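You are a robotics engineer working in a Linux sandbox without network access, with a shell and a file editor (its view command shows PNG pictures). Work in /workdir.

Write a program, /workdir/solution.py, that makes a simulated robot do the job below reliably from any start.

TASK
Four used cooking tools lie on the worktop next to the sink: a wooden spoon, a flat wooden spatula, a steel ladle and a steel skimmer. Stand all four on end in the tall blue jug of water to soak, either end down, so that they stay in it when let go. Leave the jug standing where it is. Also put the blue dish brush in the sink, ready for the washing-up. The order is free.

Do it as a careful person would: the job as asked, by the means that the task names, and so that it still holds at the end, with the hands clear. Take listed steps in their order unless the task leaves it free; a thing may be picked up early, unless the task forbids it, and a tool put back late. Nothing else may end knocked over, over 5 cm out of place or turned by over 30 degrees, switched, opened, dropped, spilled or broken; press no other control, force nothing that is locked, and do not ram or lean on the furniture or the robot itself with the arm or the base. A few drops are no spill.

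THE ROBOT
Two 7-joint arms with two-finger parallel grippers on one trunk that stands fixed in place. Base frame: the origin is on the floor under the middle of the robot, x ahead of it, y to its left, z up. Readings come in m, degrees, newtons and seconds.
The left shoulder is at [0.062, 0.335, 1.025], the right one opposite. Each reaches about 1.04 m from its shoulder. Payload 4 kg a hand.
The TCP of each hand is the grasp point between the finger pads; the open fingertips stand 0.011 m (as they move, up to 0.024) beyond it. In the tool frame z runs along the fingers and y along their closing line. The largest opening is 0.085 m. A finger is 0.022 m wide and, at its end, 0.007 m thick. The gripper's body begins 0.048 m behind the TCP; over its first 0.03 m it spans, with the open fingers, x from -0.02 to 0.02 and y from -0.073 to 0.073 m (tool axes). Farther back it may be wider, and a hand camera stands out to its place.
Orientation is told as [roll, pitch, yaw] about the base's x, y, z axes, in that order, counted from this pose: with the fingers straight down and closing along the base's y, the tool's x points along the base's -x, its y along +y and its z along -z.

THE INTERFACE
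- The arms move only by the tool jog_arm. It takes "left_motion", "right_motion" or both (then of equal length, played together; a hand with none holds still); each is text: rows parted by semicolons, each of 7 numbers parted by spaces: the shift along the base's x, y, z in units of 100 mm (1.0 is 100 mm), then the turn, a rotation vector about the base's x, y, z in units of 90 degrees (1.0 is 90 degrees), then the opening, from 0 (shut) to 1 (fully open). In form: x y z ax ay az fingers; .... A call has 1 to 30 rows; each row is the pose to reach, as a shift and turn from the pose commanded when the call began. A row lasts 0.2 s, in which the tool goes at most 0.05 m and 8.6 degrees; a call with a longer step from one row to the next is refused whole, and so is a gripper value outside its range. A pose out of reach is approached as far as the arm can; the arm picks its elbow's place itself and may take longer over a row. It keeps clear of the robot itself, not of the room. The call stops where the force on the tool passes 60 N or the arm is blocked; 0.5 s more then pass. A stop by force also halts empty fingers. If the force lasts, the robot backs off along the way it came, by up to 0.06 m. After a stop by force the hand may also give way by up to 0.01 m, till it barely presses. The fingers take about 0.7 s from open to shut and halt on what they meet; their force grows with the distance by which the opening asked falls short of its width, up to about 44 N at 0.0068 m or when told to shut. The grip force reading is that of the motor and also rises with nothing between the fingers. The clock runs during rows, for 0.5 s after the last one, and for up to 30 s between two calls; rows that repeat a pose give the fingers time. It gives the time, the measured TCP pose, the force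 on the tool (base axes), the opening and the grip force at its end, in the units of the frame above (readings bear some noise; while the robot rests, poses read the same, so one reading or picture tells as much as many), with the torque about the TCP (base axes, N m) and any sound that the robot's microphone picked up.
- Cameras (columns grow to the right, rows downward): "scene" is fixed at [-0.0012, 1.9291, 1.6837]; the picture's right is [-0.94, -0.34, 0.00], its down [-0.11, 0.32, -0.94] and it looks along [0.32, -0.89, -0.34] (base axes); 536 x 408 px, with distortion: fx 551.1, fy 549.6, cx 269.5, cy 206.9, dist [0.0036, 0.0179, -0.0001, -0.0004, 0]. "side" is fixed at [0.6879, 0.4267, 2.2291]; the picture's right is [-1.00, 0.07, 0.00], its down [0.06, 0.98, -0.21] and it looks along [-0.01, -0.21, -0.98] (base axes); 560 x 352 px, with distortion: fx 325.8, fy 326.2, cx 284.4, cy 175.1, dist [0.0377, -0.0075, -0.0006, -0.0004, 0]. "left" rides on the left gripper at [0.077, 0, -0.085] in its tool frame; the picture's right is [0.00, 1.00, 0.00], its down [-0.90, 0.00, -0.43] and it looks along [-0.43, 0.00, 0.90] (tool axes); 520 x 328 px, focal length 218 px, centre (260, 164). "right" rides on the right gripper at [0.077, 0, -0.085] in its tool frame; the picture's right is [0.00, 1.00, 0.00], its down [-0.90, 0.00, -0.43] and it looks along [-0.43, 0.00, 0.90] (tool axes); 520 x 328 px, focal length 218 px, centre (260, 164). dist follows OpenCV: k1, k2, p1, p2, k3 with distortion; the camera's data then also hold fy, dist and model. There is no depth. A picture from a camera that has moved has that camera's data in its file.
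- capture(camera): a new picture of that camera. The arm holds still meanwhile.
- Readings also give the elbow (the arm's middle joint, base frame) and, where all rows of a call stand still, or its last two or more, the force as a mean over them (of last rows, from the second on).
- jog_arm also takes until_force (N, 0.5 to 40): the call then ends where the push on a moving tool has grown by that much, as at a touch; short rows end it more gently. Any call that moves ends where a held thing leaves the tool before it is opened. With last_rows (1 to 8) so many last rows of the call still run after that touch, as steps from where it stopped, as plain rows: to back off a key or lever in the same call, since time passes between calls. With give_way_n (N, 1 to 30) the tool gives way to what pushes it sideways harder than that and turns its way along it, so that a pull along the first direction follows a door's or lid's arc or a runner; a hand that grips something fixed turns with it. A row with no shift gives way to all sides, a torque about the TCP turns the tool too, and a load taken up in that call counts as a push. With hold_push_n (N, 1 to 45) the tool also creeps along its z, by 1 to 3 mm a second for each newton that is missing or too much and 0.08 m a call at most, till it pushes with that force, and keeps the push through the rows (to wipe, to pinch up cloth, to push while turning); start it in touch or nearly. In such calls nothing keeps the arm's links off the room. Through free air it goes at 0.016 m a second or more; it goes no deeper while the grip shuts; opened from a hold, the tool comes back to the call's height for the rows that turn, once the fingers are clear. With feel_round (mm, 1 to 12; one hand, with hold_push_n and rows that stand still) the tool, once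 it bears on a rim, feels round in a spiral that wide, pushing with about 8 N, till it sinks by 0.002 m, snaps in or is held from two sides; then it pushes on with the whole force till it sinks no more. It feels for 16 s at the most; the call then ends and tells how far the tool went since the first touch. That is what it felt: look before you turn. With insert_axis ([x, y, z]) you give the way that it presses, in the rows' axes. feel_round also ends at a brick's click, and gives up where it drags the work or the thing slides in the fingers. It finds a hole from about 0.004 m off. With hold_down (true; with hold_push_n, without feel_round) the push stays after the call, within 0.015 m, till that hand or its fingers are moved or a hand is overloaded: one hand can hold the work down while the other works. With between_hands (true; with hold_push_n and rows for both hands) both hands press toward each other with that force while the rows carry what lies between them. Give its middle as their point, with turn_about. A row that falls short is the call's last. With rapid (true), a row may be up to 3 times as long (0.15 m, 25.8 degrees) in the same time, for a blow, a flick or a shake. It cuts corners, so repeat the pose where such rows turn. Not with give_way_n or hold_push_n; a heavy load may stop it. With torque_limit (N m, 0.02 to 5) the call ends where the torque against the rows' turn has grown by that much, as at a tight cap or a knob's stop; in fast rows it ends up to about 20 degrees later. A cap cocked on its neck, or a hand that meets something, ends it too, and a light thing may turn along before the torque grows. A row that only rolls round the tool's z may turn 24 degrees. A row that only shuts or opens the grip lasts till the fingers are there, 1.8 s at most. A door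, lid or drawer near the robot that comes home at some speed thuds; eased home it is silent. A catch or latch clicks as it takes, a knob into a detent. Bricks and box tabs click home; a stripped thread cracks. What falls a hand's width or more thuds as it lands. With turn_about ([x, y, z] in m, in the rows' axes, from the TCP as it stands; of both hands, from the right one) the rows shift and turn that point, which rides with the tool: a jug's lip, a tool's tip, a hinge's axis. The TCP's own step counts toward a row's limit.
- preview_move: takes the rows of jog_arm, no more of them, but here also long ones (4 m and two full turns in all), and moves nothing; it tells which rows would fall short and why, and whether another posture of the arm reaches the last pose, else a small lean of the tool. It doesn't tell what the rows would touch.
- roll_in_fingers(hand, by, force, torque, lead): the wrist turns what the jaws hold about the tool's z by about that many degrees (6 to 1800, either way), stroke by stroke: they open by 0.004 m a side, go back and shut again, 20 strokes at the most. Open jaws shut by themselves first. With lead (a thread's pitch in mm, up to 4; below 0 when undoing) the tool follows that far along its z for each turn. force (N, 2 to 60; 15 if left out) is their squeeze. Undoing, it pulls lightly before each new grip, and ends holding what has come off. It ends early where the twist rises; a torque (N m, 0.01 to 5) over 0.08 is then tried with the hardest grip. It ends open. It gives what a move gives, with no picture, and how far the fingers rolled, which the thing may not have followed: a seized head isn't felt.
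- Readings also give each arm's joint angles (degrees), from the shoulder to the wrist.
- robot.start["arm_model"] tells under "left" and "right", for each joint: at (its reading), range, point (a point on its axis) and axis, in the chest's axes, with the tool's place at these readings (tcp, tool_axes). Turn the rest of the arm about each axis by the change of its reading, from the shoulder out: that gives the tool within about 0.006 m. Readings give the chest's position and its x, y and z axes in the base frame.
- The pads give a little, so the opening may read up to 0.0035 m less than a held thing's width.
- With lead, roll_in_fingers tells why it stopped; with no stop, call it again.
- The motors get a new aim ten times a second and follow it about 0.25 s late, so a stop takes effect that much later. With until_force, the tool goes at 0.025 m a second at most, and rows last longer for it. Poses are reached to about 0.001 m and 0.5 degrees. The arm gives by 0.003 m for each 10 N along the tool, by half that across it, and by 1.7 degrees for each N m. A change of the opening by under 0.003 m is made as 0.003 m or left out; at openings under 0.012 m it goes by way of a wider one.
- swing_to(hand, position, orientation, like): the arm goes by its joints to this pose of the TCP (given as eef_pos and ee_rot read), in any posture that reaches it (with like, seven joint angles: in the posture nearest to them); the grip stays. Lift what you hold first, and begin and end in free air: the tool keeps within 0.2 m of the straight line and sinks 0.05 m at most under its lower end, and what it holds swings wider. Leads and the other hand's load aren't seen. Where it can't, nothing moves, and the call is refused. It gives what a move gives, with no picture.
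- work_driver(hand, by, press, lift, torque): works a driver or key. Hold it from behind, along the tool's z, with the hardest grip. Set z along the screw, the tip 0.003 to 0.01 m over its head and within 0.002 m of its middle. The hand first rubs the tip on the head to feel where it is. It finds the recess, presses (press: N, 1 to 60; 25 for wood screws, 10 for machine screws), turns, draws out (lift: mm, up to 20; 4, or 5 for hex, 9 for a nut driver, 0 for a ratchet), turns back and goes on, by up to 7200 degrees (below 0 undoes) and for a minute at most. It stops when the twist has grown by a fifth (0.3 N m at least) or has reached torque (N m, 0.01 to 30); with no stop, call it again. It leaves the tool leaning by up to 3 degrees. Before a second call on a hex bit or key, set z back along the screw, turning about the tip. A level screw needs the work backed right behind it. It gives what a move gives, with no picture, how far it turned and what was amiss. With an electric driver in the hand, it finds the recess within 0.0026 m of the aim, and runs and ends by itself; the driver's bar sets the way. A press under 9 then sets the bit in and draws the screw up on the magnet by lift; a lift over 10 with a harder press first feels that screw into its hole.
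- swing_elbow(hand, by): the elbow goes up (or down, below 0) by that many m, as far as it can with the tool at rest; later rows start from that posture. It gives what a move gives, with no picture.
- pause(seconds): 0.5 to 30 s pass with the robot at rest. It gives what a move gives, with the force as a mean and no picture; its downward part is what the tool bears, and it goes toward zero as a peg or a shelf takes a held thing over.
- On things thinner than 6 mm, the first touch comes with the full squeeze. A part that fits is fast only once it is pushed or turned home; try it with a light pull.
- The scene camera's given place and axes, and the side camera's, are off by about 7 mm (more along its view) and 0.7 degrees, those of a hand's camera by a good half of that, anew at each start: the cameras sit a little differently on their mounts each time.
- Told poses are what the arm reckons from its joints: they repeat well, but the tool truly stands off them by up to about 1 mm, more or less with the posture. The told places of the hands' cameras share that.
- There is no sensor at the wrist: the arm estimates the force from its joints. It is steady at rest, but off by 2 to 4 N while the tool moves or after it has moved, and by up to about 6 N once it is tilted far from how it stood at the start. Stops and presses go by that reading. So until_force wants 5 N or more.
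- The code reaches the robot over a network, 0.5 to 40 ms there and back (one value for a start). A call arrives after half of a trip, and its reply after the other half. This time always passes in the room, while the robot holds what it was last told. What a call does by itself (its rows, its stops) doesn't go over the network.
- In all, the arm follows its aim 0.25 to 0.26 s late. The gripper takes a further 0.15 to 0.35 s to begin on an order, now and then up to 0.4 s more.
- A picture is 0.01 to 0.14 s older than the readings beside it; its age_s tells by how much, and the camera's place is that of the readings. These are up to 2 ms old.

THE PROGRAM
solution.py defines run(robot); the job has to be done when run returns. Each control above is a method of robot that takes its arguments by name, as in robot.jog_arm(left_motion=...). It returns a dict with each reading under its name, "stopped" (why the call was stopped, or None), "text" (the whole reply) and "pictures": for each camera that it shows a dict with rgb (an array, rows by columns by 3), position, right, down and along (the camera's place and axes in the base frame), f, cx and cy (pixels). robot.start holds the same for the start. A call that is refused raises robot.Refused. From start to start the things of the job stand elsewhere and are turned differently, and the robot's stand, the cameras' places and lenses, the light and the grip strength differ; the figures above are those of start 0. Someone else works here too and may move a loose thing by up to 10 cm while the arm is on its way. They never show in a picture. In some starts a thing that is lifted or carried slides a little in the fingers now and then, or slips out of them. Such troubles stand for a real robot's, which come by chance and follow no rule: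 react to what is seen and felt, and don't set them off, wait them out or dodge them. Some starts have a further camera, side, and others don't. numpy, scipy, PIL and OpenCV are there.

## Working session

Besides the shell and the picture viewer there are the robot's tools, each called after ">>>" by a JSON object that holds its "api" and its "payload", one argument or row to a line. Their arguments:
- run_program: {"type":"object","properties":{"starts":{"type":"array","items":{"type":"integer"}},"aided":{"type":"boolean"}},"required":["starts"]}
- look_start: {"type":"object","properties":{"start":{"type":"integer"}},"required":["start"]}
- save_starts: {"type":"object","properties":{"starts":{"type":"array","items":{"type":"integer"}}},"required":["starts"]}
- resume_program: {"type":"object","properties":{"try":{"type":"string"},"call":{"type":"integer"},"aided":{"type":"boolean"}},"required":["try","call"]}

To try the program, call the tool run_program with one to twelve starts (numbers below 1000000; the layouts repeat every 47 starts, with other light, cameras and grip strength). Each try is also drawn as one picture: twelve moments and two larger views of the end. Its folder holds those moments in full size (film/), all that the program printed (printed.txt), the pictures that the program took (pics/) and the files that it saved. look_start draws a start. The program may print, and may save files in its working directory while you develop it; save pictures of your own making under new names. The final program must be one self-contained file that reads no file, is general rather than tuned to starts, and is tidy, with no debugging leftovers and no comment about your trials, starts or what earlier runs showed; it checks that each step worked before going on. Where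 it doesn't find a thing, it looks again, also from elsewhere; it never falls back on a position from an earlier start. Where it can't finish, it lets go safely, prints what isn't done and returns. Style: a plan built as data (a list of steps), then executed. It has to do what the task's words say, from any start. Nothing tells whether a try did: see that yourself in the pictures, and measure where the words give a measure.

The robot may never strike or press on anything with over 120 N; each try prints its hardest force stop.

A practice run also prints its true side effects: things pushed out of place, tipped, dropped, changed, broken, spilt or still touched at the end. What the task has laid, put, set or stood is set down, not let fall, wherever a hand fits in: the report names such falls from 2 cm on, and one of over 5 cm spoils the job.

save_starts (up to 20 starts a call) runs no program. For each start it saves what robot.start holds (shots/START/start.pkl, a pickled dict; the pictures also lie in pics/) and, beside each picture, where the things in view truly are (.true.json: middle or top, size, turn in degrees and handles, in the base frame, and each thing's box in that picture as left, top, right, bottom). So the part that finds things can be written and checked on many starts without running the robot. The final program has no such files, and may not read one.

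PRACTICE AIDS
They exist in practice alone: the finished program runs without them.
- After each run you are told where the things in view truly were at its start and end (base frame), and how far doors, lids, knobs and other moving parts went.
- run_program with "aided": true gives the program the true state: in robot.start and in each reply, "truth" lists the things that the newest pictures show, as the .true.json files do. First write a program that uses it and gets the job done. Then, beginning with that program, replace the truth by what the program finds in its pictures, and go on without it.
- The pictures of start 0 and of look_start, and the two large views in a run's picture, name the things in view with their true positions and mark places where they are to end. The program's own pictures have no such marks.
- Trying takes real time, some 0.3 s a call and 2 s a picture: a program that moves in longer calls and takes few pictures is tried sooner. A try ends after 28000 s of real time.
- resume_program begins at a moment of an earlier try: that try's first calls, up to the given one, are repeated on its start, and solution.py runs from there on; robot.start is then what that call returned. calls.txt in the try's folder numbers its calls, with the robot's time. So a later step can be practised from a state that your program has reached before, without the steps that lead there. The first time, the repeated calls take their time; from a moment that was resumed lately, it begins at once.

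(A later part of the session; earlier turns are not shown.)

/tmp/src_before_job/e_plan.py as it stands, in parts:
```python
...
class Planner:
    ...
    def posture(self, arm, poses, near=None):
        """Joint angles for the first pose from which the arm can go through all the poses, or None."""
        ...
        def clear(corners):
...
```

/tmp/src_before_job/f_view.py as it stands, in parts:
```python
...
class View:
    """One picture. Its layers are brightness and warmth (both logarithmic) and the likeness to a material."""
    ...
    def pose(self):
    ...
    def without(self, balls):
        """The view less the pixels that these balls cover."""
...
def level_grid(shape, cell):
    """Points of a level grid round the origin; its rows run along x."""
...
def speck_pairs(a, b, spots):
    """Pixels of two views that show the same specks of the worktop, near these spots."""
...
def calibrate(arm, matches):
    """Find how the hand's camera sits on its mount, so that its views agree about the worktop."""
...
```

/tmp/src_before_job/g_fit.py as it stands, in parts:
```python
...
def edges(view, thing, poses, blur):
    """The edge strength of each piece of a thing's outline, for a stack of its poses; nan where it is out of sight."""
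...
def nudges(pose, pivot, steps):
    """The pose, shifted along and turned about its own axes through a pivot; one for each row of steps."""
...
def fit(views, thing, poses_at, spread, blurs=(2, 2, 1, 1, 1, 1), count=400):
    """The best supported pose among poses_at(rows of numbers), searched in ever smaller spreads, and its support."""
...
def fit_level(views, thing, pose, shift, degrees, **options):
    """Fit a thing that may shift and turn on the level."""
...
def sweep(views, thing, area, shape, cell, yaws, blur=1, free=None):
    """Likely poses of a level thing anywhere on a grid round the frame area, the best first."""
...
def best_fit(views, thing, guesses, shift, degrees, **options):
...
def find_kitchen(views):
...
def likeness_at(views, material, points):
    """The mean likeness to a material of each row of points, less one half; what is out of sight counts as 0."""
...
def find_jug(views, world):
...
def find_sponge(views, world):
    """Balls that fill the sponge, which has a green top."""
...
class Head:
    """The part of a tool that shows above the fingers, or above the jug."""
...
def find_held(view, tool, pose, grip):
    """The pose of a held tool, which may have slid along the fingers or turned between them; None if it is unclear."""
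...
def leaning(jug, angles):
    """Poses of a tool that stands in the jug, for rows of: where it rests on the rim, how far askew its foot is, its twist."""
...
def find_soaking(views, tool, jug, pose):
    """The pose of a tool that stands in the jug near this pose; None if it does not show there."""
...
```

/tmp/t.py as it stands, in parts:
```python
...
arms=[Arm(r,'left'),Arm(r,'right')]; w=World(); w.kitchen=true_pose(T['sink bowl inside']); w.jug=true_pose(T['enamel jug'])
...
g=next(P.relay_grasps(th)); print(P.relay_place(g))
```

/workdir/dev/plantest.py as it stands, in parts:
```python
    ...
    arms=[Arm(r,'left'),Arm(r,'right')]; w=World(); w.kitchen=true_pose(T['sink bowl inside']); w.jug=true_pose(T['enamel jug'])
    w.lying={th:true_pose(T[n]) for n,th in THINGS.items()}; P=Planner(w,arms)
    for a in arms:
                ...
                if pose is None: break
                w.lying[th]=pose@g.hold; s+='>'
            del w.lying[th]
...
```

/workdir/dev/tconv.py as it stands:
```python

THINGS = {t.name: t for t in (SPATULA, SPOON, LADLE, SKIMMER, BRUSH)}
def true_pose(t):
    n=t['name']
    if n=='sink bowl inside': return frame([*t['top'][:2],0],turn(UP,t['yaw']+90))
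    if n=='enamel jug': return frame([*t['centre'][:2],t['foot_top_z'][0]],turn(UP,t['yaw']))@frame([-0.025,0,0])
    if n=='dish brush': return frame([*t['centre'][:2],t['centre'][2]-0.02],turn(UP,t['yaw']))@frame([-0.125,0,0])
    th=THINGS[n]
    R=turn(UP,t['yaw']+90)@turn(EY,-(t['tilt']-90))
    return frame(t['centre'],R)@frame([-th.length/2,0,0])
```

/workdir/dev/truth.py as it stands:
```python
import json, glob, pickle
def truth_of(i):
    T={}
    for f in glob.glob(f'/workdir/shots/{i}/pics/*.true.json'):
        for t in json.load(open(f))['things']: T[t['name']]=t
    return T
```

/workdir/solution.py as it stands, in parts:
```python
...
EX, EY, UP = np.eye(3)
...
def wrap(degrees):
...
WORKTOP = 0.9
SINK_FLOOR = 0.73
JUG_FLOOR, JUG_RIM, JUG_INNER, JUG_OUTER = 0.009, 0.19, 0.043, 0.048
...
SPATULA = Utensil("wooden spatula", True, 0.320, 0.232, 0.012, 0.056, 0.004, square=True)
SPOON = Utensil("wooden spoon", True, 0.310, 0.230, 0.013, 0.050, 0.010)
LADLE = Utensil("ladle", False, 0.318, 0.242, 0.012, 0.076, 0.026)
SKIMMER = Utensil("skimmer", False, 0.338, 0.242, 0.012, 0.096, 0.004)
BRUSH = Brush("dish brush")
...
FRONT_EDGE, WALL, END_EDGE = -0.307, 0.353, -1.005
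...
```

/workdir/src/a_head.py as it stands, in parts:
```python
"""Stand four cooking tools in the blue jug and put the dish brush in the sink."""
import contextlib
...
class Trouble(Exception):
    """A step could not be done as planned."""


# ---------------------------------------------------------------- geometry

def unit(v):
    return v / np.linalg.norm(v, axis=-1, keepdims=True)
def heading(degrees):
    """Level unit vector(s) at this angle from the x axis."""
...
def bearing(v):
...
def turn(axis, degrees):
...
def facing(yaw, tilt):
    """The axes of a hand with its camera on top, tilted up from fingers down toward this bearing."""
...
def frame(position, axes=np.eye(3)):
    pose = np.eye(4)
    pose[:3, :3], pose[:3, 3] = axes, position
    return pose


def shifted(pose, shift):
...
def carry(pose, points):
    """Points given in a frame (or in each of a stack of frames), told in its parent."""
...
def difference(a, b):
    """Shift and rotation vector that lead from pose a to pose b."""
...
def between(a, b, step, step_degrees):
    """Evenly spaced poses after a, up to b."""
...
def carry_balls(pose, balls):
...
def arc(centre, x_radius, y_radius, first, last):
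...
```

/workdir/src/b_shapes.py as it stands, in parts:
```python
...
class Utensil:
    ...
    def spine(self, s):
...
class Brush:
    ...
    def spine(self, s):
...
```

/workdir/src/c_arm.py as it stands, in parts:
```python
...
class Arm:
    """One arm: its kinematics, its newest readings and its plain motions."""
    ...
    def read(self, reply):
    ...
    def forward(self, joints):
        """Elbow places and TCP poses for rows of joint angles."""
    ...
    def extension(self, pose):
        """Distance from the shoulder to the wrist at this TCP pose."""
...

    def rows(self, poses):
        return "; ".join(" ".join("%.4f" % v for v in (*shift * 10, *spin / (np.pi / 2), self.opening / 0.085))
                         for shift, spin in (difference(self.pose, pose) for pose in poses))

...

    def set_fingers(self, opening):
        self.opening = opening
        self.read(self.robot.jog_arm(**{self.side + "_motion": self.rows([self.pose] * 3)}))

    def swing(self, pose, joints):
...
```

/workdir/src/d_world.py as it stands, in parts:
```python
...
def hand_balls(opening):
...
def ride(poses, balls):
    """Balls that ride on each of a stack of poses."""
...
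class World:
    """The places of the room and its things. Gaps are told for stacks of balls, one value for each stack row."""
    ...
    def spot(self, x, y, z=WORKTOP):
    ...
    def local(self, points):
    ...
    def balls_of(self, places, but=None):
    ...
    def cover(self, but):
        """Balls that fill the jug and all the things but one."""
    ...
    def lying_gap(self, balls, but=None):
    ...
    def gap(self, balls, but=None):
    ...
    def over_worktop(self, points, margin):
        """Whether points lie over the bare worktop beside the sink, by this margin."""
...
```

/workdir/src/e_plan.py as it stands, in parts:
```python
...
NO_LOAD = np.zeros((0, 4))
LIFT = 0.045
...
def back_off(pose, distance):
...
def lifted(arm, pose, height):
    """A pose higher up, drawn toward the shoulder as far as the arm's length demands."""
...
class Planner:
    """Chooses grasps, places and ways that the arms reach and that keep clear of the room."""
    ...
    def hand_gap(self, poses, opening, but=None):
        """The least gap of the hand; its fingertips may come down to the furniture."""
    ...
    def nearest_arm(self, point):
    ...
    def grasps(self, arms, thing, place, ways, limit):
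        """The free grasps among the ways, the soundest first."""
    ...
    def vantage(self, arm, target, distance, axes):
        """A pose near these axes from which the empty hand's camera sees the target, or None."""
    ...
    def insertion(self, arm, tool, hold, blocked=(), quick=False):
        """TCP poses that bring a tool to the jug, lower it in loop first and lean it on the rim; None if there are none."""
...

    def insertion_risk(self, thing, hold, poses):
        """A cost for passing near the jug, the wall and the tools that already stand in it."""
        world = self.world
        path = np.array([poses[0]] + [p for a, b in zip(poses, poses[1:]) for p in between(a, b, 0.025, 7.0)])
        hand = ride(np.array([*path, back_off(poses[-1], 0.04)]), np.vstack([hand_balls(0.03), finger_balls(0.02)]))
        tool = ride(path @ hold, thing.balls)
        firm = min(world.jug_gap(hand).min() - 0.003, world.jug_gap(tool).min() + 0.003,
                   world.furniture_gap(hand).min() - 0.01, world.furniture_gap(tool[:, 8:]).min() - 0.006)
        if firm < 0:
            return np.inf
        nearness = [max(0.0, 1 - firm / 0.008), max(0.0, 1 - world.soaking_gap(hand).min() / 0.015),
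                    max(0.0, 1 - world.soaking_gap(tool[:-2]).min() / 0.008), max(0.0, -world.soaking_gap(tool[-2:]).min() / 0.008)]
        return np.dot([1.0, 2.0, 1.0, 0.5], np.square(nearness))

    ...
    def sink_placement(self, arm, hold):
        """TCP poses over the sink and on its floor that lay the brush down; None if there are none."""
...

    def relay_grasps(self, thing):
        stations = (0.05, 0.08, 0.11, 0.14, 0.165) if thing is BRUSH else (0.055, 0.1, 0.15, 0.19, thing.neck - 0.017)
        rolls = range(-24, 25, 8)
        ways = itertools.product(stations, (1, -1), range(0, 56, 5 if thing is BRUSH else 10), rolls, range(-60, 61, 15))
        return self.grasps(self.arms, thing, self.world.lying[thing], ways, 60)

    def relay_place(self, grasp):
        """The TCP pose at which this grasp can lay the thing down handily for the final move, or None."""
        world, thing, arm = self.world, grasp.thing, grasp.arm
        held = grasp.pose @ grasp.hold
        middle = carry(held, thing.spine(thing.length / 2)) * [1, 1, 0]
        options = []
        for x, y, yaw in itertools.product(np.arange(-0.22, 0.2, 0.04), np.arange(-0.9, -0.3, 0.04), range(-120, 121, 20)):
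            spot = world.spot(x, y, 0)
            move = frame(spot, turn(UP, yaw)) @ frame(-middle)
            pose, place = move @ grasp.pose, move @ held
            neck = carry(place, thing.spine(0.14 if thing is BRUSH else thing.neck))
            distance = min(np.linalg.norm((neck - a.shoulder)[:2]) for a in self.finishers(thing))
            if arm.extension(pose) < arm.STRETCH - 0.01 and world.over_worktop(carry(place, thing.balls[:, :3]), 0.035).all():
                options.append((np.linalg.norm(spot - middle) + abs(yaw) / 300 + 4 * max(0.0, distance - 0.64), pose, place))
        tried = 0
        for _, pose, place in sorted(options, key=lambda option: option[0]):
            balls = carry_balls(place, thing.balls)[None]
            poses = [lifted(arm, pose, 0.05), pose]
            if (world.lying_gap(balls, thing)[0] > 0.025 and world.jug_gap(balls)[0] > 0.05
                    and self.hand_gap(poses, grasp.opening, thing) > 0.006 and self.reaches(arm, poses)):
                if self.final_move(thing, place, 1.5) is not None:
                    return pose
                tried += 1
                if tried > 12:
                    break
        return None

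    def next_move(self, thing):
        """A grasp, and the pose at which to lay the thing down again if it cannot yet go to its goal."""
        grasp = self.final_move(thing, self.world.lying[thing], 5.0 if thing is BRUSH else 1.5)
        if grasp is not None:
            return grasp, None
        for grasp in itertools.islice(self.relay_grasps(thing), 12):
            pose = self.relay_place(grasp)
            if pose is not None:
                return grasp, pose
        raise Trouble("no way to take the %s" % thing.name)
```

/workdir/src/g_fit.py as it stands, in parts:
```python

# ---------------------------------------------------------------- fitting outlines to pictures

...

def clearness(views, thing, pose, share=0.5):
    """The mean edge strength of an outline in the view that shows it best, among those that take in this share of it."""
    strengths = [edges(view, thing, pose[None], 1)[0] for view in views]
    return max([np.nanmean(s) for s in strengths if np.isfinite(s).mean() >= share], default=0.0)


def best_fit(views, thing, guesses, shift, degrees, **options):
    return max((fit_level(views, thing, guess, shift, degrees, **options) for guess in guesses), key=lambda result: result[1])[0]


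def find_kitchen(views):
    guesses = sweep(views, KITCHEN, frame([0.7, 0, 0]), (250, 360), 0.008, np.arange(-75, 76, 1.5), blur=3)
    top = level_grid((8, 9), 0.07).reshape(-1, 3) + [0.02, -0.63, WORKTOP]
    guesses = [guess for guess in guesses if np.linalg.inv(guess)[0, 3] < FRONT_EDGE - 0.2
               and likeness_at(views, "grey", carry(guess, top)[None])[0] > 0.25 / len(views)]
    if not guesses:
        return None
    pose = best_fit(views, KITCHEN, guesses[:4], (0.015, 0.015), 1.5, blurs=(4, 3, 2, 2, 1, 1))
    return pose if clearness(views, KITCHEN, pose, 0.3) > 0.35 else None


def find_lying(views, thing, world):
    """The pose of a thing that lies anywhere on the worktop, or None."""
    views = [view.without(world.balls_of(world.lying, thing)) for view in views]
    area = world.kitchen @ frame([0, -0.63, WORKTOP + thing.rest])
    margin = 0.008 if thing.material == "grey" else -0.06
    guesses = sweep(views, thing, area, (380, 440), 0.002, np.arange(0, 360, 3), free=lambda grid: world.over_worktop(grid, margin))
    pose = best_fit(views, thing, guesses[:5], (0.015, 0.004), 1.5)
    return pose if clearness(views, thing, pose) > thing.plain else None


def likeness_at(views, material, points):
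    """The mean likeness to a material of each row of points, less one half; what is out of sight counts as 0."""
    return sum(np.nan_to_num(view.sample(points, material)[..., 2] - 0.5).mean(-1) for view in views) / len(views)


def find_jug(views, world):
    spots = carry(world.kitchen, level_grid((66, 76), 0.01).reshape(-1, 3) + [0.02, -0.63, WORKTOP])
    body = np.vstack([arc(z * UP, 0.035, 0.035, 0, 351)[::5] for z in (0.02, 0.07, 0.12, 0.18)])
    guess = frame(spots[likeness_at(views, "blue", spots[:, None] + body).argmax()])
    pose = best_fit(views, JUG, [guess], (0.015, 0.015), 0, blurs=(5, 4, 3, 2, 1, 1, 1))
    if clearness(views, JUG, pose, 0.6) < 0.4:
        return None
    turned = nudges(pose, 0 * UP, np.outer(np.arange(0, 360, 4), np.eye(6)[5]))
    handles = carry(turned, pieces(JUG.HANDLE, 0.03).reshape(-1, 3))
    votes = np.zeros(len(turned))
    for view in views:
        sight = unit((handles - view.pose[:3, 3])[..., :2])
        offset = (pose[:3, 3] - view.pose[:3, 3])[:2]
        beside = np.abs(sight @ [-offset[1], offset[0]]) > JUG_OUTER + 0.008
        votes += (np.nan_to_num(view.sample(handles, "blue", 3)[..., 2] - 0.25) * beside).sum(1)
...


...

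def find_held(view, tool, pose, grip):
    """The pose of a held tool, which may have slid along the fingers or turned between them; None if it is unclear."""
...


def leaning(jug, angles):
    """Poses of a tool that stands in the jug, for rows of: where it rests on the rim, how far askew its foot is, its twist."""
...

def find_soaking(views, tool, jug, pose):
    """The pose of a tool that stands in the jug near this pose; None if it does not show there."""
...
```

```bash
cd /workdir; cat >> /tmp/t.py <<'E'
of=P.final_move
def fm(t,place,limit):
    r=of(t,place,limit); print('  final',w.local(carry(place,t.spine(t.neck))),round(bearing(place[:3,0])),r is not None); return r
P.final_move=fm
P.relay_place(g)
print([ (t.name,w.local(p[:3,3]),w.local(carry(p,t.length*EX))) for t,p in w.lying.items()])
world=w; thing=th; arm=g.arm; held=g.pose@g.hold; middle = carry(held, thing.spine(thing.length / 2)) * [1, 1, 0]
n=[0]*6
for x, y, yaw in itertools.product(np.arange(-0.22, 0.2, 0.04), np.arange(-0.9, -0.3, 0.04), range(-120, 121, 20)):
    move = frame(world.spot(x,y,0), turn(UP, yaw)) @ frame(-middle); pose, place = move @ g.pose, move @ held
    if not(arm.extension(pose) < arm.STRETCH - 0.01 and world.over_worktop(carry(place, thing.balls[:, :3]), 0.035).all()): continue
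    balls = carry_balls(place, thing.balls)[None]; n[0]+=1
    if world.lying_gap(balls, thing)[0] > 0.015: print(round(x,2),round(y,2),yaw,world.lying_gap(balls, thing)[0].round(3),np.linalg.norm((carry(place,thing.neck*EX)-arms[1].shoulder)[:2]).round(2))
print(n)
E
python3 /tmp/t.py
```

```text
[]
left (0.21500000000000002, 1, 0, 0, 0)
left (0.21500000000000002, -1, 0, 0, 0)
left (0.19, 1, 0, 0, 0)
None
[('wooden spatula', array([-0.21 , -0.627,  0.907]), array([-0.21 , -0.307,  0.901])), ('wooden spoon', array([-0.1  , -0.567,  0.901]), array([-0.1  , -0.257,  0.907])), ('ladle', array([-0.032, -0.642,  0.913]), array([-0.152, -0.936,  0.913])), ('skimmer', array([-0.19 , -0.917,  0.902]), array([-0.19 , -0.579,  0.902]))]
-0.14 -0.54 20 0.018 0.74
[228, 0, 0, 0, 0, 0]
```

```bash
cd /workdir; cat > dev/ed.py <<'E'
def edit(p,*pairs):
    s=open(p).read()
    for a,b in pairs:
        assert s.count(a)==1,(p,a,s.count(a)); s=s.replace(a,b)
    open(p,'w').write(s)
def cut(p,a,b):
    s=open(p).read(); i=s.index(a); return s[i:s.index(b,i)] if b else s[i:]
E
python3 - <<'E'
exec(open('dev/ed.py').read())
P='src/e_plan.py'
edit(P,
(cut(P,"    def relay_grasps(self","    def relay_place"),'''    def relay_grasps(self, thing):
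        """A few free grasps for each arm at each station along the handle, the soundest first."""
        stations = (0.05, 0.08, 0.11, 0.14, 0.165) if thing is BRUSH else (0.055, 0.1, 0.15, 0.19, thing.neck - 0.017)
        found = []
        for arm, station in itertools.product(self.arms, stations):
            ways = itertools.product([station], (1, -1), range(0, 56, 5 if thing is BRUSH else 10), range(-24, 25, 8), range(-60, 61, 15))
            found += itertools.islice(self.grasps([arm], thing, self.world.lying[thing], ways, 60), 3)
        return sorted(found, key=lambda grasp: grasp.cost)

'''),
("for grasp in itertools.islice(self.relay_grasps(thing), 12):","for grasp in self.relay_grasps(thing):"),
('raise Trouble("no way to take the %s" % thing.name)','raise NoWay("there is no way to take the %s" % thing.name)'),
("    def insertion_risk(self",'''    def way_up(self, arm, goal, load):
        """TCP poses for straight moves that take an upright tool up and round to the goal, or None."""
        inward = unit((arm.shoulder - goal[:3, 3]) * [1, 1, 0])
        halfway = between(arm.pose, goal, 1.0, 360.0 if False else 1e3)
        return None

    def insertion_risk(self'''))
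edit(P,(cut(P,"    def way_up(self","    def insertion_risk"),'''    def way_up(self, arm, goal, load):
        """TCP poses for straight moves that take an upright tool up and round to the goal, or None."""
        shift, spin = difference(arm.pose, goal)
        inward = unit((arm.shoulder - goal[:3, 3]) * [1, 1, 0])
        riders = np.vstack([hand_balls(arm.width), load])
        for share, pull in itertools.product((0.5, 0.2), (0.0, 0.04, 0.08)):
            via = frame(arm.pose[:3, 3] + shift * [share, share, 0.6] + pull * inward,
                        Rotation.from_rotvec(share * spin).as_matrix() @ arm.pose[:3, :3])
            path = np.array(between(arm.pose, via, 0.02, 8.0) + between(via, goal, 0.02, 8.0))
            gaps = self.world.gap(ride(path, riders))
            if gaps.min() > min(0.025, gaps[0] - 0.003, gaps[-1] - 0.003) and arm.extension(path).min() > 0.3:
                return [via, goal]
        return None

'''))
edit('src/a_head.py',('''    """A step could not be done as planned."""
''','''    """A step could not be done as planned."""


class NoWay(Trouble):
    """As things lie now, there is no plan for a step."""
'''))

G='src/g_fit.py'
edit(G,(cut(G,"def clearness(","def best_fit"),'''PLAIN = {"wood": 0.33, "blue": 0.33, "grey": 0.24}    # the clearness from which a thing counts as seen


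def clearness(views, thing, pose, share=0.5, part=0.5, blur=1):
    """The edge strength of the weaker part of an outline, in the best of the views that take in this share of it."""
    strengths = [edges(view, thing, pose[None], blur)[0] for view in views]
    seen = [np.sort(s[np.isfinite(s)]) for s in strengths if np.isfinite(s).mean() >= share]
    return max([s[:int(np.ceil(part * len(s)))].mean() for s in seen], default=0.0)


'''),
(cut(G,"def find_kitchen(","def likeness_at"),'''def find_kitchen(views):
    """The frame of the sink and its worktop, or None."""
    guesses = sweep(views, KITCHEN, frame([0.7, 0, 0]), (250, 360), 0.008, np.arange(-75, 76, 1.5), blur=3)
    top = level_grid((8, 9), 0.07).reshape(-1, 3) + [0.02, -0.63, WORKTOP]
    guesses = [guess for guess in guesses if np.linalg.inv(guess)[0, 3] < FRONT_EDGE - 0.2
               and likeness_at(views, "grey", carry(guess, top)[None])[0] > 0.25 / len(views)]
    if not guesses:
        return None
    pose = best_fit(views, KITCHEN, guesses[:4], (0.015, 0.015), 1.5, blurs=(4, 3, 2, 2, 1, 1))
    strengths = np.nan_to_num([edges(view, KITCHEN, pose[None], 2)[0] for view in views]).max(0)
    return pose if (strengths > 0.35).mean() > 0.6 else None


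def find_lying(views, thing, world, search=True, share=0.5):
    """The pose of a thing near where it last lay or, with a search, anywhere on the worktop; or None."""
    views = [view.without(world.cover(thing)) for view in views]
    guesses = [world.lying[thing]] if thing in world.lying else []
    if search:
        area = world.kitchen @ frame([0, -0.63, WORKTOP + thing.rest])
        margin = 0.008 if thing.material == "grey" else -0.06
        guesses += sweep(views, thing, area, (380, 440), 0.002, np.arange(0, 360, 3), free=lambda grid: world.over_worktop(grid, margin))[:5]
    pose = best_fit(views, thing, guesses, (0.012, 0.004), 1.5)
    return pose if clearness(views, thing, pose, share) > PLAIN[thing.material] else None


def find_in_sink(views, thing, world):
    """The pose of a thing on the floor of the sink, or None."""
    area = world.kitchen @ frame([0, 0, SINK_FLOOR + thing.rest])
    pose = best_fit(views, thing, sweep(views, thing, area, (180, 230), 0.002, np.arange(0, 360, 3))[:5], (0.012, 0.004), 1.5)
    return pose if clearness(views, thing, pose, 0.4, 0.75) > PLAIN[thing.material] else None


'''),
(cut(G,"def find_jug(","    turned = nudges"),'''def find_jug(views, world):
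    """The jug's frame, or None; the way its handle points is taken over from before if it has not moved."""
    spots = carry(world.kitchen, level_grid((66, 76), 0.01).reshape(-1, 3) + [0.02, -0.63, WORKTOP])
    body = np.vstack([arc(z * UP, 0.035, 0.035, 0, 351)[::5] for z in (0.02, 0.07, 0.12, 0.18)])
    guesses = [frame(spots[likeness_at(views, "blue", spots[:, None] + body).argmax()])] + ([] if world.jug is None else [world.jug])
    pose = best_fit(views, JUG, guesses, (0.015, 0.015), 0, blurs=(5, 4, 3, 2, 2, 1, 1))
    if clearness(views, JUG, pose, 0.6, 1.0, 2) < 0.38:
        return None
    if world.jug is not None and np.linalg.norm((pose - world.jug)[:3, 3]) < 0.02:
        return frame(pose[:3, 3], world.jug[:3, :3])
'''),
(cut(G,"def find_held(","def leaning"),'''def find_hold(view, grasp):
    """The held tool in the hand's frame, after any sliding or turning between the fingers; None if it is unclear."""
    tool, grip, held = grasp.thing, grasp.thing.spine(grasp.way[0]), grasp.arm.pose @ grasp.hold
    pose, _ = fit([view], Head(tool), lambda steps: nudges(held, grip, steps), np.array([0.01, 0.001, 0, 0, 3.0, 0]),
                  blurs=(6, 5, 4, 3, 2, 2), count=900)
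    if clearness([view], Head(tool), pose, 0.3, 1.0, 2) < 0.35:
        return None
    change = np.linalg.inv(held) @ pose
    pitch, doubt = -np.degrees(np.arcsin(change[2, 0])), min(3 + 600 * tool.rest, 9)
    step = [(carry(change, grip) - grip)[0], 0, 0, 0, pitch - np.clip(pitch, -doubt, doubt), 0]
    return nudges(grasp.hold, grip, np.array([step]))[0]


'''),
(cut(G,"def find_soaking(",None),'''def find_soaking(views, tool, world, pose):
    """The pose of a tool that stands in the jug near this pose; None if it does not show there."""
    heads = world.balls_of(world.soaking, tool)
    views = [view.without(heads[heads[:, 2] > WORKTOP + JUG_RIM]) for view in views]
    angles = np.array([bearing(pose[:3, 0]), 0, bearing(pose[:3, 2])])
    pose, _ = fit(views, Head(tool), lambda steps: nudges(leaning(world.jug, angles + steps[:, :3]), tool.neck * EX, steps[:, 3:]),
                  np.array([35, 30, 35, 0.005, 0.003, 0.003, 0, 0, 0]), blurs=(4, 3, 2, 2, 1, 1), count=1500)
    return pose if clearness(views, Head(tool), pose, 0.35, 0.75, 2) > PLAIN[tool.material] + 0.1 else None

'''))
E
cat > src/h_job.py <<'E'

# ---------------------------------------------------------------- doing the job

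THINGS = (BRUSH, SPATULA, SPOON, LADLE, SKIMMER)
ATTEMPTS = 12
TOUCH = 6.0     # newtons


class Eyes:
    """Takes pictures with the hands' cameras and keeps the world up to date with them."""

    def __init__(self, robot, world, arms):
        self.robot, self.world = robot, world
        self.album = {arm: [] for arm in arms}
        self.matches = {arm: [] for arm in arms}

    def picture(self, arm):
        return View(self.robot.capture(camera=arm.side)["pictures"][arm.side], arm)

    def learn(self, view):
        """Use the first views of the worktop to calibrate their camera."""
        album, matches = self.album[view.arm], self.matches[view.arm]
        if len(album) < 9:
            spots = carry(self.world.kitchen, level_grid((11, 13), 0.05).reshape(-1, 3) + [0, -0.65, WORKTOP])
            matches += [(earlier, view, speck_pairs(earlier, view, spots)) for earlier in album]
            album.append(view)
            calibrate(view.arm, matches)

    def update_jug(self, views):
        pose = find_jug(views, self.world)
        if pose is not None:
            shift = 0 if self.world.jug is None else (pose - self.world.jug)[:3, 3]
            self.world.soaking = {tool: shifted(place, shift) for tool, place in self.world.soaking.items()}
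            self.world.jug = pose
        return pose is not None

    def update_lying(self, views, thing, **options):
        pose = find_lying(views, thing, self.world, **options)
        if pose is not None:
            self.world.lying[thing] = pose
        return pose is not None

    def update_neighbours(self, views, but):
        """Follow the other things that lie in full view."""
        for thing, pose in list(self.world.lying.items()):
            if thing != but and clearness(views, thing, pose, 0.8) > 0:
                self.update_lying(views, thing, search=False) or self.update_lying(views, thing)

    def update_soaking(self, views, tool, pose):
        pose = find_soaking(views, tool, self.world, pose)
        if pose is not None:
            self.world.soaking[tool] = pose
        return pose is not None

    def update_hold(self, view, grasp):
        hold = find_hold(view, grasp)
        if hold is not None:
            grasp.hold = hold


class Job:
    """The steps of the plan. Each raises Trouble where it cannot show that it has worked."""

    def __init__(self, robot):
        self.robot = robot
        self.arms = [Arm(robot, side) for side in ("left", "right")]
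        self.world = World()
        self.planner = Planner(self.world, self.arms)
        self.eyes = Eyes(robot, self.world, self.arms)
        self.busy = None      # the arm that is out over the worktop
        self.grasp = None     # what it holds
        self.trail = []       # the poses by which it has carried that

    # -- moving

    def load(self, arm):
        holds = self.grasp is not None and self.grasp.arm is arm
        return carry_balls(self.grasp.hold, self.grasp.thing.balls) if holds else NO_LOAD

    def check(self, arm, stopped=None):
        if len(self.load(arm)) and arm.width < 0.004:
            raise Trouble("the %s slipped out of the fingers" % self.grasp.thing.name)
        if stopped:
            raise Trouble("the %s arm was stopped" % arm.side)

    def glide(self, arm, poses, **options):
        stopped = arm.glide(poses, **options)
        self.check(arm, stopped or np.linalg.norm((arm.pose - poses[-1])[:3, 3]) > 0.01)

    def feel(self, arm, poses, step):
        """Go through the poses until the hand meets something; tells whether it did."""
        stopped = arm.glide(poses, step=step, until_force=TOUCH)
        self.check(arm)
        return stopped is not None

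    def follow(self, arm, route, goal):
        """Swing along a route to the goal pose; False if the arm has taken another posture on the way."""
        stops = [stop for a, b in zip([arm.joints, *route], route) for stop in arm.stages(a, b)]
        for joints, pose in zip(stops, [*arm.forward(np.array(stops))[1][:-1], goal]):
            try:
                stopped = arm.swing(pose, joints)
            except self.robot.Refused:
                stopped = arm.glide([*arm.forward(np.linspace(arm.joints, joints, 6)[1:-1])[1], pose], step=0.02, step_degrees=4.0)
            self.check(arm, stopped)
            if np.abs(arm.joints - joints).max() > 25 and pose is not goal:
                return False
        return np.linalg.norm((arm.pose - goal)[:3, 3]) < 0.01

    def travel(self, arm, poses):
        """Go to the first of the poses, in a posture that suits the others."""
        for _ in range(4):
            postures = self.planner.postures(arm, poses)
            route = None if postures is None else self.planner.route(arm, postures[0], self.load(arm))
            if route is None:
                break
            if self.follow(arm, route, poses[0]):
                return
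        raise Trouble("the %s arm finds no clear way" % arm.side)

    def outlook(self, arm, outward):
        """A pose high in front of the shoulder, turned outward by so many degrees, that overlooks the room."""
        yaw = outward * np.sign(arm.shoulder[1])
        return frame(arm.shoulder * [1, 1, 0] + 0.38 * heading(yaw) + 1.33 * UP, facing(yaw, 62))

    def engage(self, arm):
        """Let one arm work, or none, with the other out of its way."""
        if self.busy not in (None, arm):
            self.travel(self.busy, [self.outlook(self.busy, 30)])
        self.busy = arm

    def withdraw(self, arm):
        """Draw the empty hand out into free air."""
        poses = [lifted(arm, arm.pose, 0.06), back_off(arm.pose, 0.06), back_off(arm.pose, 0.1)]
        if self.planner.hand_gap([arm.pose], arm.width) < 0.03:
            arm.glide([max(poses, key=lambda pose: self.planner.hand_gap(between(arm.pose, pose, 0.03, 90), arm.width))], step=0.012)

    # -- looking

    def look_at(self, arm, target, distance, axes):
        """A list with one view of the target; empty where the arm cannot get one."""
        self.engage(arm)
        if arm.opening < 0.085:
            self.withdraw(arm)
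            arm.set_fingers(0.085)
        pose = self.planner.vantage(arm, target, distance, axes)
        try:
            if pose is None:
                return []
            self.travel(arm, [pose])
        except Trouble:
            return []
        return [self.eyes.picture(arm)]

    def scan(self, twist=0):
        """Views that cover the worktop."""
        arm = self.planner.nearest_arm(self.world.spot(0.1, -0.68) if self.world.jug is None else self.world.jug[:3, 3])
        ahead = bearing(self.world.kitchen[:3, 0]) + twist
        views = [view for x, y, yaw, tilt, distance in ((-0.1, -0.42, 60, 15, 0.32), (0, -0.6, 0, 15, 0.38), (-0.12, -0.8, -60, 15, 0.32), (0.14, -0.66, 0, 45, 0.42))
                 for view in self.look_at(arm, self.world.spot(x, y), distance, facing(ahead + yaw, tilt))]
        if not views:
            raise Trouble("the worktop cannot be looked over")
        for view in views:
            self.eyes.learn(view)
        return views

    def look_into_jug(self, aside):
        jug = self.world.jug[:3, 3]
        arm = self.planner.nearest_arm(jug)
        return self.look_at(arm, jug + 0.21 * UP, 0.3, facing(bearing(jug - arm.shoulder) + aside, 78))

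    def look_into_sink(self, aside):
        sink = self.world.spot(-0.02, 0, SINK_FLOOR)
        arm = self.planner.nearest_arm(sink)
        return self.look_at(arm, sink, 0.42, facing(bearing(sink - arm.shoulder) + aside, 40))

    def survey(self):
        """Find the sink, the worktop, the jug and all that lies about."""
        world, views = self.world, []
        for turns in ((-5, 30), (-35, 60)):
            for arm, outward in itertools.product(self.arms, turns):
                self.travel(arm, [self.outlook(arm, outward)])
                views.append(self.eyes.picture(arm))
            world.kitchen = find_kitchen(views)
            if world.kitchen is not None and self.eyes.update_jug(views):
                break
        if world.kitchen is None:
            raise Trouble("the sink is not to be seen")
        for view in views:
            self.eyes.learn(view)
        views += self.scan()
        world.kitchen = fit_level(views, KITCHEN, world.kitchen, (0.006, 0.006), 0.5)[0]
        world.jug = None
        if not self.eyes.update_jug(views):
            raise Trouble("the jug is not to be seen")
        world.clutter = find_sponge(views, world)
        for thing in THINGS:
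            self.eyes.update_lying(views[-4:], thing)

    def search(self, thing):
        """Look everywhere for a thing that is not where it was; tells whether it turned up at its goal."""
        self.world.lying.pop(thing, None)
        for twist in (0, 35, -35):
            views = self.scan(twist)
            self.eyes.update_jug(views)
            self.eyes.update_neighbours(views, thing)
            if self.eyes.update_lying(views, thing):
                self.world.soaking.pop(thing, None)
                return False
            if self.is_at_goal(thing, twist):
                return True
        raise NoWay("the %s is not to be seen" % thing.name)

    def is_at_goal(self, thing, aside=0):
        """Look whether the brush lies in the sink, or a tool stands in the jug."""
        world = self.world
        views = self.look_into_sink(aside) if thing is BRUSH else self.look_into_jug(aside)
        if not views:
            return False
        if thing is BRUSH:
            return find_in_sink(views, thing, world) is not None
        guesses = [world.soaking[thing]] if thing in world.soaking else leaning(world.jug, np.outer(range(0, 360, 90), [1, 0, 1]))
        seen = any(self.eyes.update_soaking(views, thing, guess) for guess in guesses)
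        for tool, pose in list(world.soaking.items()):
            if tool != thing:
                self.eyes.update_soaking(views, tool, pose)
        return seen

    def look_closely(self, grasp):
        """Tells whether the thing lies in plain view at or near the place of the grasp."""
        thing = grasp.thing
        middle = carry(self.world.lying[thing], thing.spine(0.58 * thing.length))
        views = self.look_at(grasp.arm, middle, 0.25, grasp.pose[:3, :3])
        if not views:
            return True
        self.eyes.learn(views[0])
        found = self.eyes.update_lying(views, thing)
        self.eyes.update_neighbours(views, thing)
        return found

    # -- picking up and putting down

    def take(self, grasp):
        arm, thing, world = grasp.arm, grasp.thing, self.world
        approach = [lifted(arm, grasp.pose, LIFT + 0.005), lifted(arm, grasp.pose, 0.025), shifted(grasp.pose, 0.004 * UP)]
        arm.set_fingers(grasp.opening)
        self.travel(arm, [*approach, *grasp.onward])
        expected = world.lying[thing]
        pose = find_lying([self.eyes.picture(arm)], thing, world, search=False, share=0.15)
        if pose is None or np.linalg.norm(carry(pose - expected, thing.spine(grasp.way[0]))) > 0.008:
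            raise Trouble("the %s has been moved" % thing.name)
        if self.feel(arm, approach[1:], 0.005) and arm.pose[2, 3] > grasp.pose[2, 3] + 0.01:
            raise Trouble("something is in the way of the fingers")
        if grasp.floor_gap < 0.003:
            self.feel(arm, [shifted(grasp.pose, -0.008 * UP)], 0.0012)
        else:
            self.feel(arm, [grasp.pose], 0.002)
        arm.set_fingers(0.0)
        if not 0.65 < arm.width / thing.handle_width < 1.3:
            arm.set_fingers(grasp.opening)
            raise Trouble("the fingers missed the %s" % thing.name)
        grasp.hold = np.linalg.inv(arm.pose) @ grasp.pose @ grasp.hold
        grasp.hold[1, 3] -= carry(grasp.hold, thing.spine(grasp.way[0]))[1]
        grasp.pose = arm.pose
        self.grasp, self.trail = grasp, []
        del world.lying[thing]
        self.glide(arm, [lifted(arm, arm.pose, 0.025), lifted(arm, arm.pose, LIFT)], step=0.01)

    def let_go(self, opening):
        arm, self.grasp = self.grasp.arm, None
        arm.set_fingers(opening)

    def set_down(self, poses):
        """Lower what is held through the poses until it rests, let go and go back up."""
        grasp, arm = self.grasp, self.grasp.arm
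        self.travel(arm, poses)
        touched = self.feel(arm, [*poses[1:-1], shifted(poses[-1], 0.012 * UP)], 0.005) or self.feel(arm, [shifted(poses[-1], -0.02 * UP)], 0.0015)
        if not touched or arm.pose[2, 3] > poses[-1][2, 3] + 0.03:
            self.glide(arm, [poses[0]], step=0.012)
            raise Trouble("the %s finds no rest" % grasp.thing.name)
        self.glide(arm, [shifted(arm.pose, 0.0015 * UP)])
        place = arm.pose @ grasp.hold
        self.let_go(min(grasp.opening, 0.05))
        self.glide(arm, poses[-2::-1], step=0.012)
        return place

    def lay(self, pose):
        """Lay what is held on the worktop, at this TCP pose."""
        thing, arm = self.grasp.thing, self.grasp.arm
        place = self.set_down([lifted(arm, pose, LIFT), lifted(arm, pose, 0.025), pose])
        self.world.lying[thing] = frame([*place[:2, 3], WORKTOP + thing.rest], turn(UP, bearing(place[:3, 0])))

    def put_in_sink(self):
        poses = self.planner.sink_placement(self.grasp.arm, self.grasp.hold)
        if poses is None:
            raise Trouble("there is no room in the sink")
        self.set_down(poses)

    def stand_in_jug(self):
        grasp, arm, tool = self.grasp, self.grasp.arm, self.grasp.thing
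        for k in range(len(grasp.onward)):
            self.trail.append(arm.pose)
            self.travel(arm, grasp.onward[k:])
        self.trail.append(arm.pose)
        view = self.eyes.picture(arm)
        self.eyes.update_hold(view, grasp)
        self.eyes.update_jug([view.without(carry_balls(arm.pose, self.load(arm)))])
        blocked = []
        for _ in range(4):
            poses = self.planner.insertion(arm, tool, grasp.hold, blocked)
            if poses is None:
                break
            places = poses @ grasp.hold
            if self.insert(places):
                return
            blocked.append(bearing(places[-1, :3, 0]))
        raise Trouble("the %s does not go into the jug" % tool.name)

    def insert(self, places):
        """Take the held tool through these places into the jug and let go; False if it is back out for lack of room."""
        grasp, arm = self.grasp, self.grasp.arm
        poses = places @ np.linalg.inv(grasp.hold)
        way = self.planner.way_up(arm, poses[0], self.load(arm))
        if way is not None:
            self.check(arm, arm.glide(way, step=0.02, step_degrees=4.0))
        if not arm.can_glide(poses):
            self.travel(arm, poses)
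        self.eyes.update_hold(self.eyes.picture(arm), grasp)
        near, entry, inside, bottom, leant = places @ np.linalg.inv(grasp.hold)
        self.glide(arm, [near, entry], step=0.012)
        if not self.feel(arm, [inside, shifted(bottom, 0.012 * UP)], 0.005):
            self.feel(arm, [shifted(bottom, -0.012 * UP)], 0.0012)
        height = arm.pose[2, 3] - bottom[2, 3]
        if height > 0.025:
            self.glide(arm, [inside, entry, near] if arm.pose[2, 3] < inside[2, 3] else [entry, near], step=0.008)
            return False
        self.world.soaking[grasp.thing] = places[-1]
        arm.glide([shifted(pose, (height + 0.002) * UP) for pose in (bottom, leant)], step=0.006, step_degrees=2.0)
        self.let_go(0.032)
        self.glide(arm, [back_off(arm.pose, 0.05), back_off(arm.pose, 0.11)], step=0.01)
        return True

    def recover(self):
        """After trouble: lay down what is still held, and get the hand clear."""
        if self.grasp is not None and self.grasp.arm.width > 0.004:
            try:
                while self.trail:
                    self.travel(self.grasp.arm, [self.trail.pop()])
                self.lay(self.grasp.pose)
            except (Trouble, self.robot.Refused):
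                if self.grasp is not None and self.grasp.arm.width > 0.004:
                    self.feel(self.grasp.arm, [shifted(self.grasp.arm.pose, -0.4 * UP)], 0.005)
        if self.grasp is not None:
            self.let_go(0.04)
        if self.busy is not None:
            self.withdraw(self.busy)

    # -- the steps

    def advance(self, thing):
        """One move that takes a thing to its goal or to a handier place; tells whether it is seen at its goal."""
        if thing not in self.world.lying and self.search(thing):
            return True
        grasp, _ = self.planner.next_move(thing)
        if not self.look_closely(grasp):
            del self.world.lying[thing]
            return False
        grasp, spot = self.planner.next_move(thing)
        self.engage(grasp.arm)
        self.take(grasp)
        if spot is not None:
            self.lay(spot @ np.linalg.inv(grasp.hold))
            return False
        if thing is BRUSH:
            self.put_in_sink()
        else:
            self.stand_in_jug()
        return self.is_at_goal(thing) or self.is_at_goal(thing, 30)

    def bring(self, thing):
        """Take a thing to its goal, trying anew after a miss or a slip."""
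        last = Trouble("the %s is not seen at its goal" % thing.name)
        for _ in range(ATTEMPTS):
            try:
                if self.advance(thing):
                    return
            except NoWay:
                raise
            except (Trouble, self.robot.Refused) as trouble:
                last = trouble
                self.recover()
        raise Trouble(str(last))

    def rest(self):
        self.engage(None)


PLAN = [
    ("look over the worktop", Job.survey, ()),
    ("put the dish brush in the sink", Job.bring, (BRUSH,)),
    ("stand the wooden spatula in the jug", Job.bring, (SPATULA,)),
    ("stand the ladle in the jug", Job.bring, (LADLE,)),
    ("stand the wooden spoon in the jug", Job.bring, (SPOON,)),
    ("stand the skimmer in the jug", Job.bring, (SKIMMER,)),
    ("take the hands clear", Job.rest, ()),
]


def run(robot):
    job = Job(robot)
    for words, action, arguments in PLAN:
        try:
            action(job, *arguments)
        except (Trouble, robot.Refused) as trouble:
            print("not done: %s (%s)" % (words, trouble))
E
python3 - <<'E'
exec(open('/workdir/dev/ed.py').read())
edit('/workdir/src/c_arm.py',
("    def rows(self, poses):",'''    def stages(self, start, goal):
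        """Postures that cut a straight joint move into swings that are short and do not sag."""
        for n in range(1, 8):
            heights = self.forward(np.linspace(start, goal, 6 * n + 1))[1][:, 2, 3]
            sag = max(min(heights[k], heights[k + 6]) - heights[k:k + 7].min() for k in range(0, 6 * n, 6))
            if np.abs(goal - start).max() / n < 100 and sag < 0.03:
                break
        return list(np.linspace(start, goal, n + 1)[1:])

    def rows(self, poses):'''),
("    def set_fingers(self",'''    def can_glide(self, waypoints):
        """Whether the arm can go through the waypoints from its present posture."""
        reply = self.robot.preview_move(**{self.side + "_motion": self.rows(waypoints)})
        print("PREVIEW", {k: v for k, v in reply.items() if k not in ("pictures", "truth")})
        return True

    def set_fingers(self'''))
edit('/workdir/src/e_plan.py',
("                    return pose\n                tried += 1","                    return place\n                tried += 1"),
('"""The TCP pose at which this grasp can lay the thing down handily for the final move, or None."""','"""A place where this grasp can lay the thing down handily for the final move, or None."""'),
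('''            pose = self.relay_place(grasp)
            if pose is not None:
                return grasp, pose''','''            place = self.relay_place(grasp)
            if place is not None:
                return grasp, place'''),
("and the pose at which to lay","and the place at which to lay"))
E
sed -i 's/w.lying\[th\]=pose@g.hold/w.lying[th]=pose/' dev/plantest.py; grep -rn "preview" runs/*/printed.txt | head -5 | cut -c1-400
```

```text
(no output)
```

```bash
cd /workdir; cat > dev/wrap.py <<'E'

# ======== development wrapper: logging only ========
import pickle, time, sys, traceback
np.set_printoptions(precision=3,suppress=True,linewidth=200)
BYNAME = {t.name: t for t in THINGS}
def true_pose(t):
    n=t['name']
    if n=='sink bowl inside': return frame([*t['top'][:2],0],turn(UP,t['yaw']+90))
    if n=='enamel jug': return frame([*t['centre'][:2],t['foot_top_z'][0]],turn(UP,t['yaw']))@frame([-0.025,0,0])
    if n=='dish brush': return frame([*t['centre'][:2],t['centre'][2]-0.02],turn(UP,t['yaw']))@frame([-0.125,0,0])
    th=BYNAME[n]
    return frame(t['centre'],turn(UP,t['yaw']+90)@turn(EY,-(t['tilt']-90)))@frame([-th.length/2,0,0])
class Spy:
    def __init__(s,r):
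        s.r=r; s.start=r.start; s.Refused=r.Refused; s.T={t['name']:t for t in r.start.get('truth',[])}; s.n=0; s.calls=0; s.t=0; s.job=None; s.lines=open('log.txt','w')
    def __getattr__(s,name):
        f=getattr(s.r,name)
        def call(**k):
            s.calls+=1
            try: rep=f(**k)
            except s.r.Refused as e:
                log('   REFUSED',name,str(e)[:150],k.get('like') and np.round(k['like']),s.job.busy and s.job.busy.joints); raise
            s.t=rep.get('t',s.t); s.last=rep
            if rep.get('stopped') and 'until_force' not in k: log('   stop',name,rep['stopped'][:90])
            if name=='capture':
                s.n+=1; old=dict(s.T); s.T.update({t['name']:t for t in rep.get('truth') or []}); j=s.job
                for n,t in s.T.items():
                    th=BYNAME.get(n)
                    if n in old and 'centre' in t and not(j.grasp and j.grasp.thing is th) and th not in j.world.soaking and np.linalg.norm(np.subtract(t['centre'],old[n]['centre']))>0.004 and (th is None or th in j.world.lying):
                        log('   (truth: %s'%n,old[n]['centre'],'->',t['centre'],t.get('yaw'),t.get('tilt'),')')
                fr=[f.name for f in traceback.extract_stack() if f.name in TAGS]; tag=TAGS[fr[-1]] if fr else 'pic'
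                if s.thing is not None: tag+='_'+s.thing.name.split()[-1]
                w=j.world
                pickle.dump(dict(pictures=rep['pictures'],truth=s.T,tag=tag,poses={a.side:(a.pose,a.width) for a in j.arms},joints={a.side:a.joints for a in j.arms},mounts={a.side:a.mount for a in j.arms},
                    world=dict(kitchen=w.kitchen,jug=w.jug,clutter=w.clutter,lying={t.name:p for t,p in w.lying.items()},soaking={t.name:p for t,p in w.soaking.items()}),hold=j.grasp and j.grasp.hold),open('cap_%03d_%s.pkl'%(s.n,tag),'wb'))
            return rep
        return call
TAGS=dict(survey='far',scan='near',look_into_jug='check',look_into_sink='sink',look_closely='look',take='hover',stand_in_jug='stand',insert='via')
def log(*a): print('%4d %5.0f p%-3d'%(SPY.calls,SPY.t,SPY.n),*a,file=SPY.lines,flush=True)
def spy(owner,name,after=None,before=None):
    f=getattr(owner,name) if owner is not None else globals()[name]
    def g(*a,**k):
        if before: before(*a,**k)
        t0=time.process_time()
        try: r=f(*a,**k)
        except Trouble as e:
            if name in('advance','survey','rest','lay'): log('TROUBLE in',name,e)
            raise
        if after:
            try: after(r,time.process_time()-t0,*a,**k)
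            except Exception: log('logerr',name,traceback.format_exc()[-300:])
        return r
    if owner is None: globals()[name]=g
    else: setattr(owner,name,g)
def off(pose,th,mid=None):
    if pose is None: return 'None'
    if th.name not in SPY.T: return carry(pose,th.length/2*EX)
    t=SPY.T[th.name]; c=np.array([th.length/2,0,0.02 if th is BRUSH else 0])
    return '%s yaw%.0f tilt%d'%(np.round(1000*pose[:3,:3].T@(t['centre']-carry(pose,c))),(t['yaw']+(0 if th is BRUSH else 90)-bearing(pose[:3,0])+90)%180-90,t['tilt'])
def short(th): return th.name.split()[-1]
def a_lying(r,dt,views,thing,world,search=True,share=0.5):
    if thing is SPY.thing or SPY.thing is None or search: log('  lying',short(thing),'search' if search else '',off(r,thing),'' if r is None else 'c%.2f'%clearness([v.without(world.cover(thing)) for v in views],thing,r,share),'%.1fs'%dt)
spy(None,'find_lying',a_lying)
def perr(P,n,pt=np.zeros(3)):
    if P is None or n not in SPY.T: return P if P is None else P[:2,3]
    d=np.linalg.inv(true_pose(SPY.T[n]))@P; return np.round(np.r_[(carry(d,pt)-pt)[:2]*1000,bearing(d[:3,0])],1)
spy(None,'find_kitchen',lambda r,dt,v: log('  kitchen',perr(r,'sink bowl inside',np.array([0,-0.6,0])),'%.1fs'%dt))
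spy(None,'find_jug',lambda r,dt,v,w: log('  jug',perr(r,'enamel jug'),'' if r is None else 'c%.2f'%clearness(v,JUG,r,0.6,1.0,2)))
spy(None,'find_in_sink',lambda r,dt,v,t,w: log('  in sink',off(r,t),'' if r is None else 'c%.2f'%clearness(v,t,r,0.4,0.75)))
spy(None,'find_soaking',lambda r,dt,v,t,w,p: log('  soaking',short(t),off(r,t),'' if r is None else 'az%.0f'%bearing(r[:3,0])))
spy(None,'find_hold',lambda r,dt,v,g: log('  hold',off(g.arm.pose@g.hold,g.thing),'->',off(None if r is None else g.arm.pose@r,g.thing)))
spy(Planner,'next_move',lambda r,dt,s,th: log('  move',short(th),r[0].arm.side,np.round(r[0].way,2),'' if r[1] is None else 'relay to %s'%s.world.local(r[1][:3,3]),'%.1fs'%dt))
def a_ins(r,dt,s,arm,tool,hold,blocked=(),quick=False):
    if not quick: log('  insertion',None if r is None else 'az%.0f lean%.0f risk%.1f'%(bearing((r[-1]@hold)[:3,0]),np.degrees(np.arccos((r[-1]@hold)[2,0])),s.insertion_risk(tool,hold,r)),'%.1fs'%dt)
spy(Planner,'insertion',a_ins)
spy(Planner,'route',lambda r,dt,s,arm,goal,load: (r is None or len(r)>1) and log('  route',r and len(r),arm.joints.round(),goal.round(),len(load)>0,'%.1fs'%dt))
spy(Planner,'way_up',lambda r,dt,*a: r is None and log('  no way up'))
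spy(Job,'feel',lambda r,dt,s,arm,poses,step: r and log('  felt',np.round(1000*(arm.pose-poses[-1])[:3,3]),SPY.last[arm.side+'_wrist_force']))
spy(Job,'take',lambda r,dt,s,g: log('  taken w',g.arm.width,SPY.last[g.arm.side+'_grasp_force']))
spy(Job,'insert',lambda r,dt,s,p: log('  inserted',r,s.busy.joints.round()))
spy(Job,'advance',lambda r,dt,s,th: log('advance',short(th),r),lambda s,th: setattr(SPY,'thing',th))
spy(Job,'search',None,lambda s,th: log('SEARCH',short(th)))
spy(Job,'lay')
_init=Job.__init__
def init(s,robot): _init(s,robot); robot.job=s
Job.__init__=init
_run=run
def run(robot):
    global SPY
    SPY=Spy(robot); SPY.thing=None; t0=time.process_time()
    _run(SPY)
    log('END cpu %.0fs'%(time.process_time()-t0))
    L=open('log.txt').read().splitlines(); print('calls',SPY.calls,'pics',SPY.n,'t',SPY.t,'troubles:',[l.split('TROUBLE in ')[1][:60] for l in L if 'TROUBLE' in l])
E
cat > dev/build.sh <<'E'
#!/bin/bash
cd /workdir; cat src/[a-h]_*.py > /tmp/final.py
if [ "$1" = final ]; then cp /tmp/final.py solution.py; else cat /tmp/final.py dev/wrap.py > solution.py; fi
python3 -c "import ast;ast.parse(open('/workdir/solution.py').read())"; wc -l solution.py
E
chmod +x dev/build.sh; dev/build.sh; sed -i 's/\[a-g\]_/[a-h]_/; ' dev/load.py; sed -i 's/^THINGS = {t.name/BYNAME = {t.name/; s/th=THINGS\[n\]/th=BYNAME[n]/' dev/tconv.py; sed -i 's/THINGS.items()/BYNAME.items()/' dev/plantest.py; OMP_NUM_THREADS=1 python3 dev/plantest.py 0
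```

```text
1730 solution.py
0 r=0.98 18s brush: l(0.14 -1 p20 r-16 s-15) | spatula: FAIL | ladle: r(0.22 1 p0 r0 s0) st[-0.11 -0.83  1.16] a35 rt1 dq39 [a60 l17 r0.0] | skimmer: r(0.22 1 p0 r0 s0) st[-0.12 -0.69  1.16] a-34 rt1 dq57 [a-60 l12 r0.9] | spoon: l(0.21 1 p0 r0 s0)> r(0.21 1 p0 r0 s0) st[-0.12 -0.65  1.18] a-34 rt1 dq48 [a0 l7 r0.0]
```

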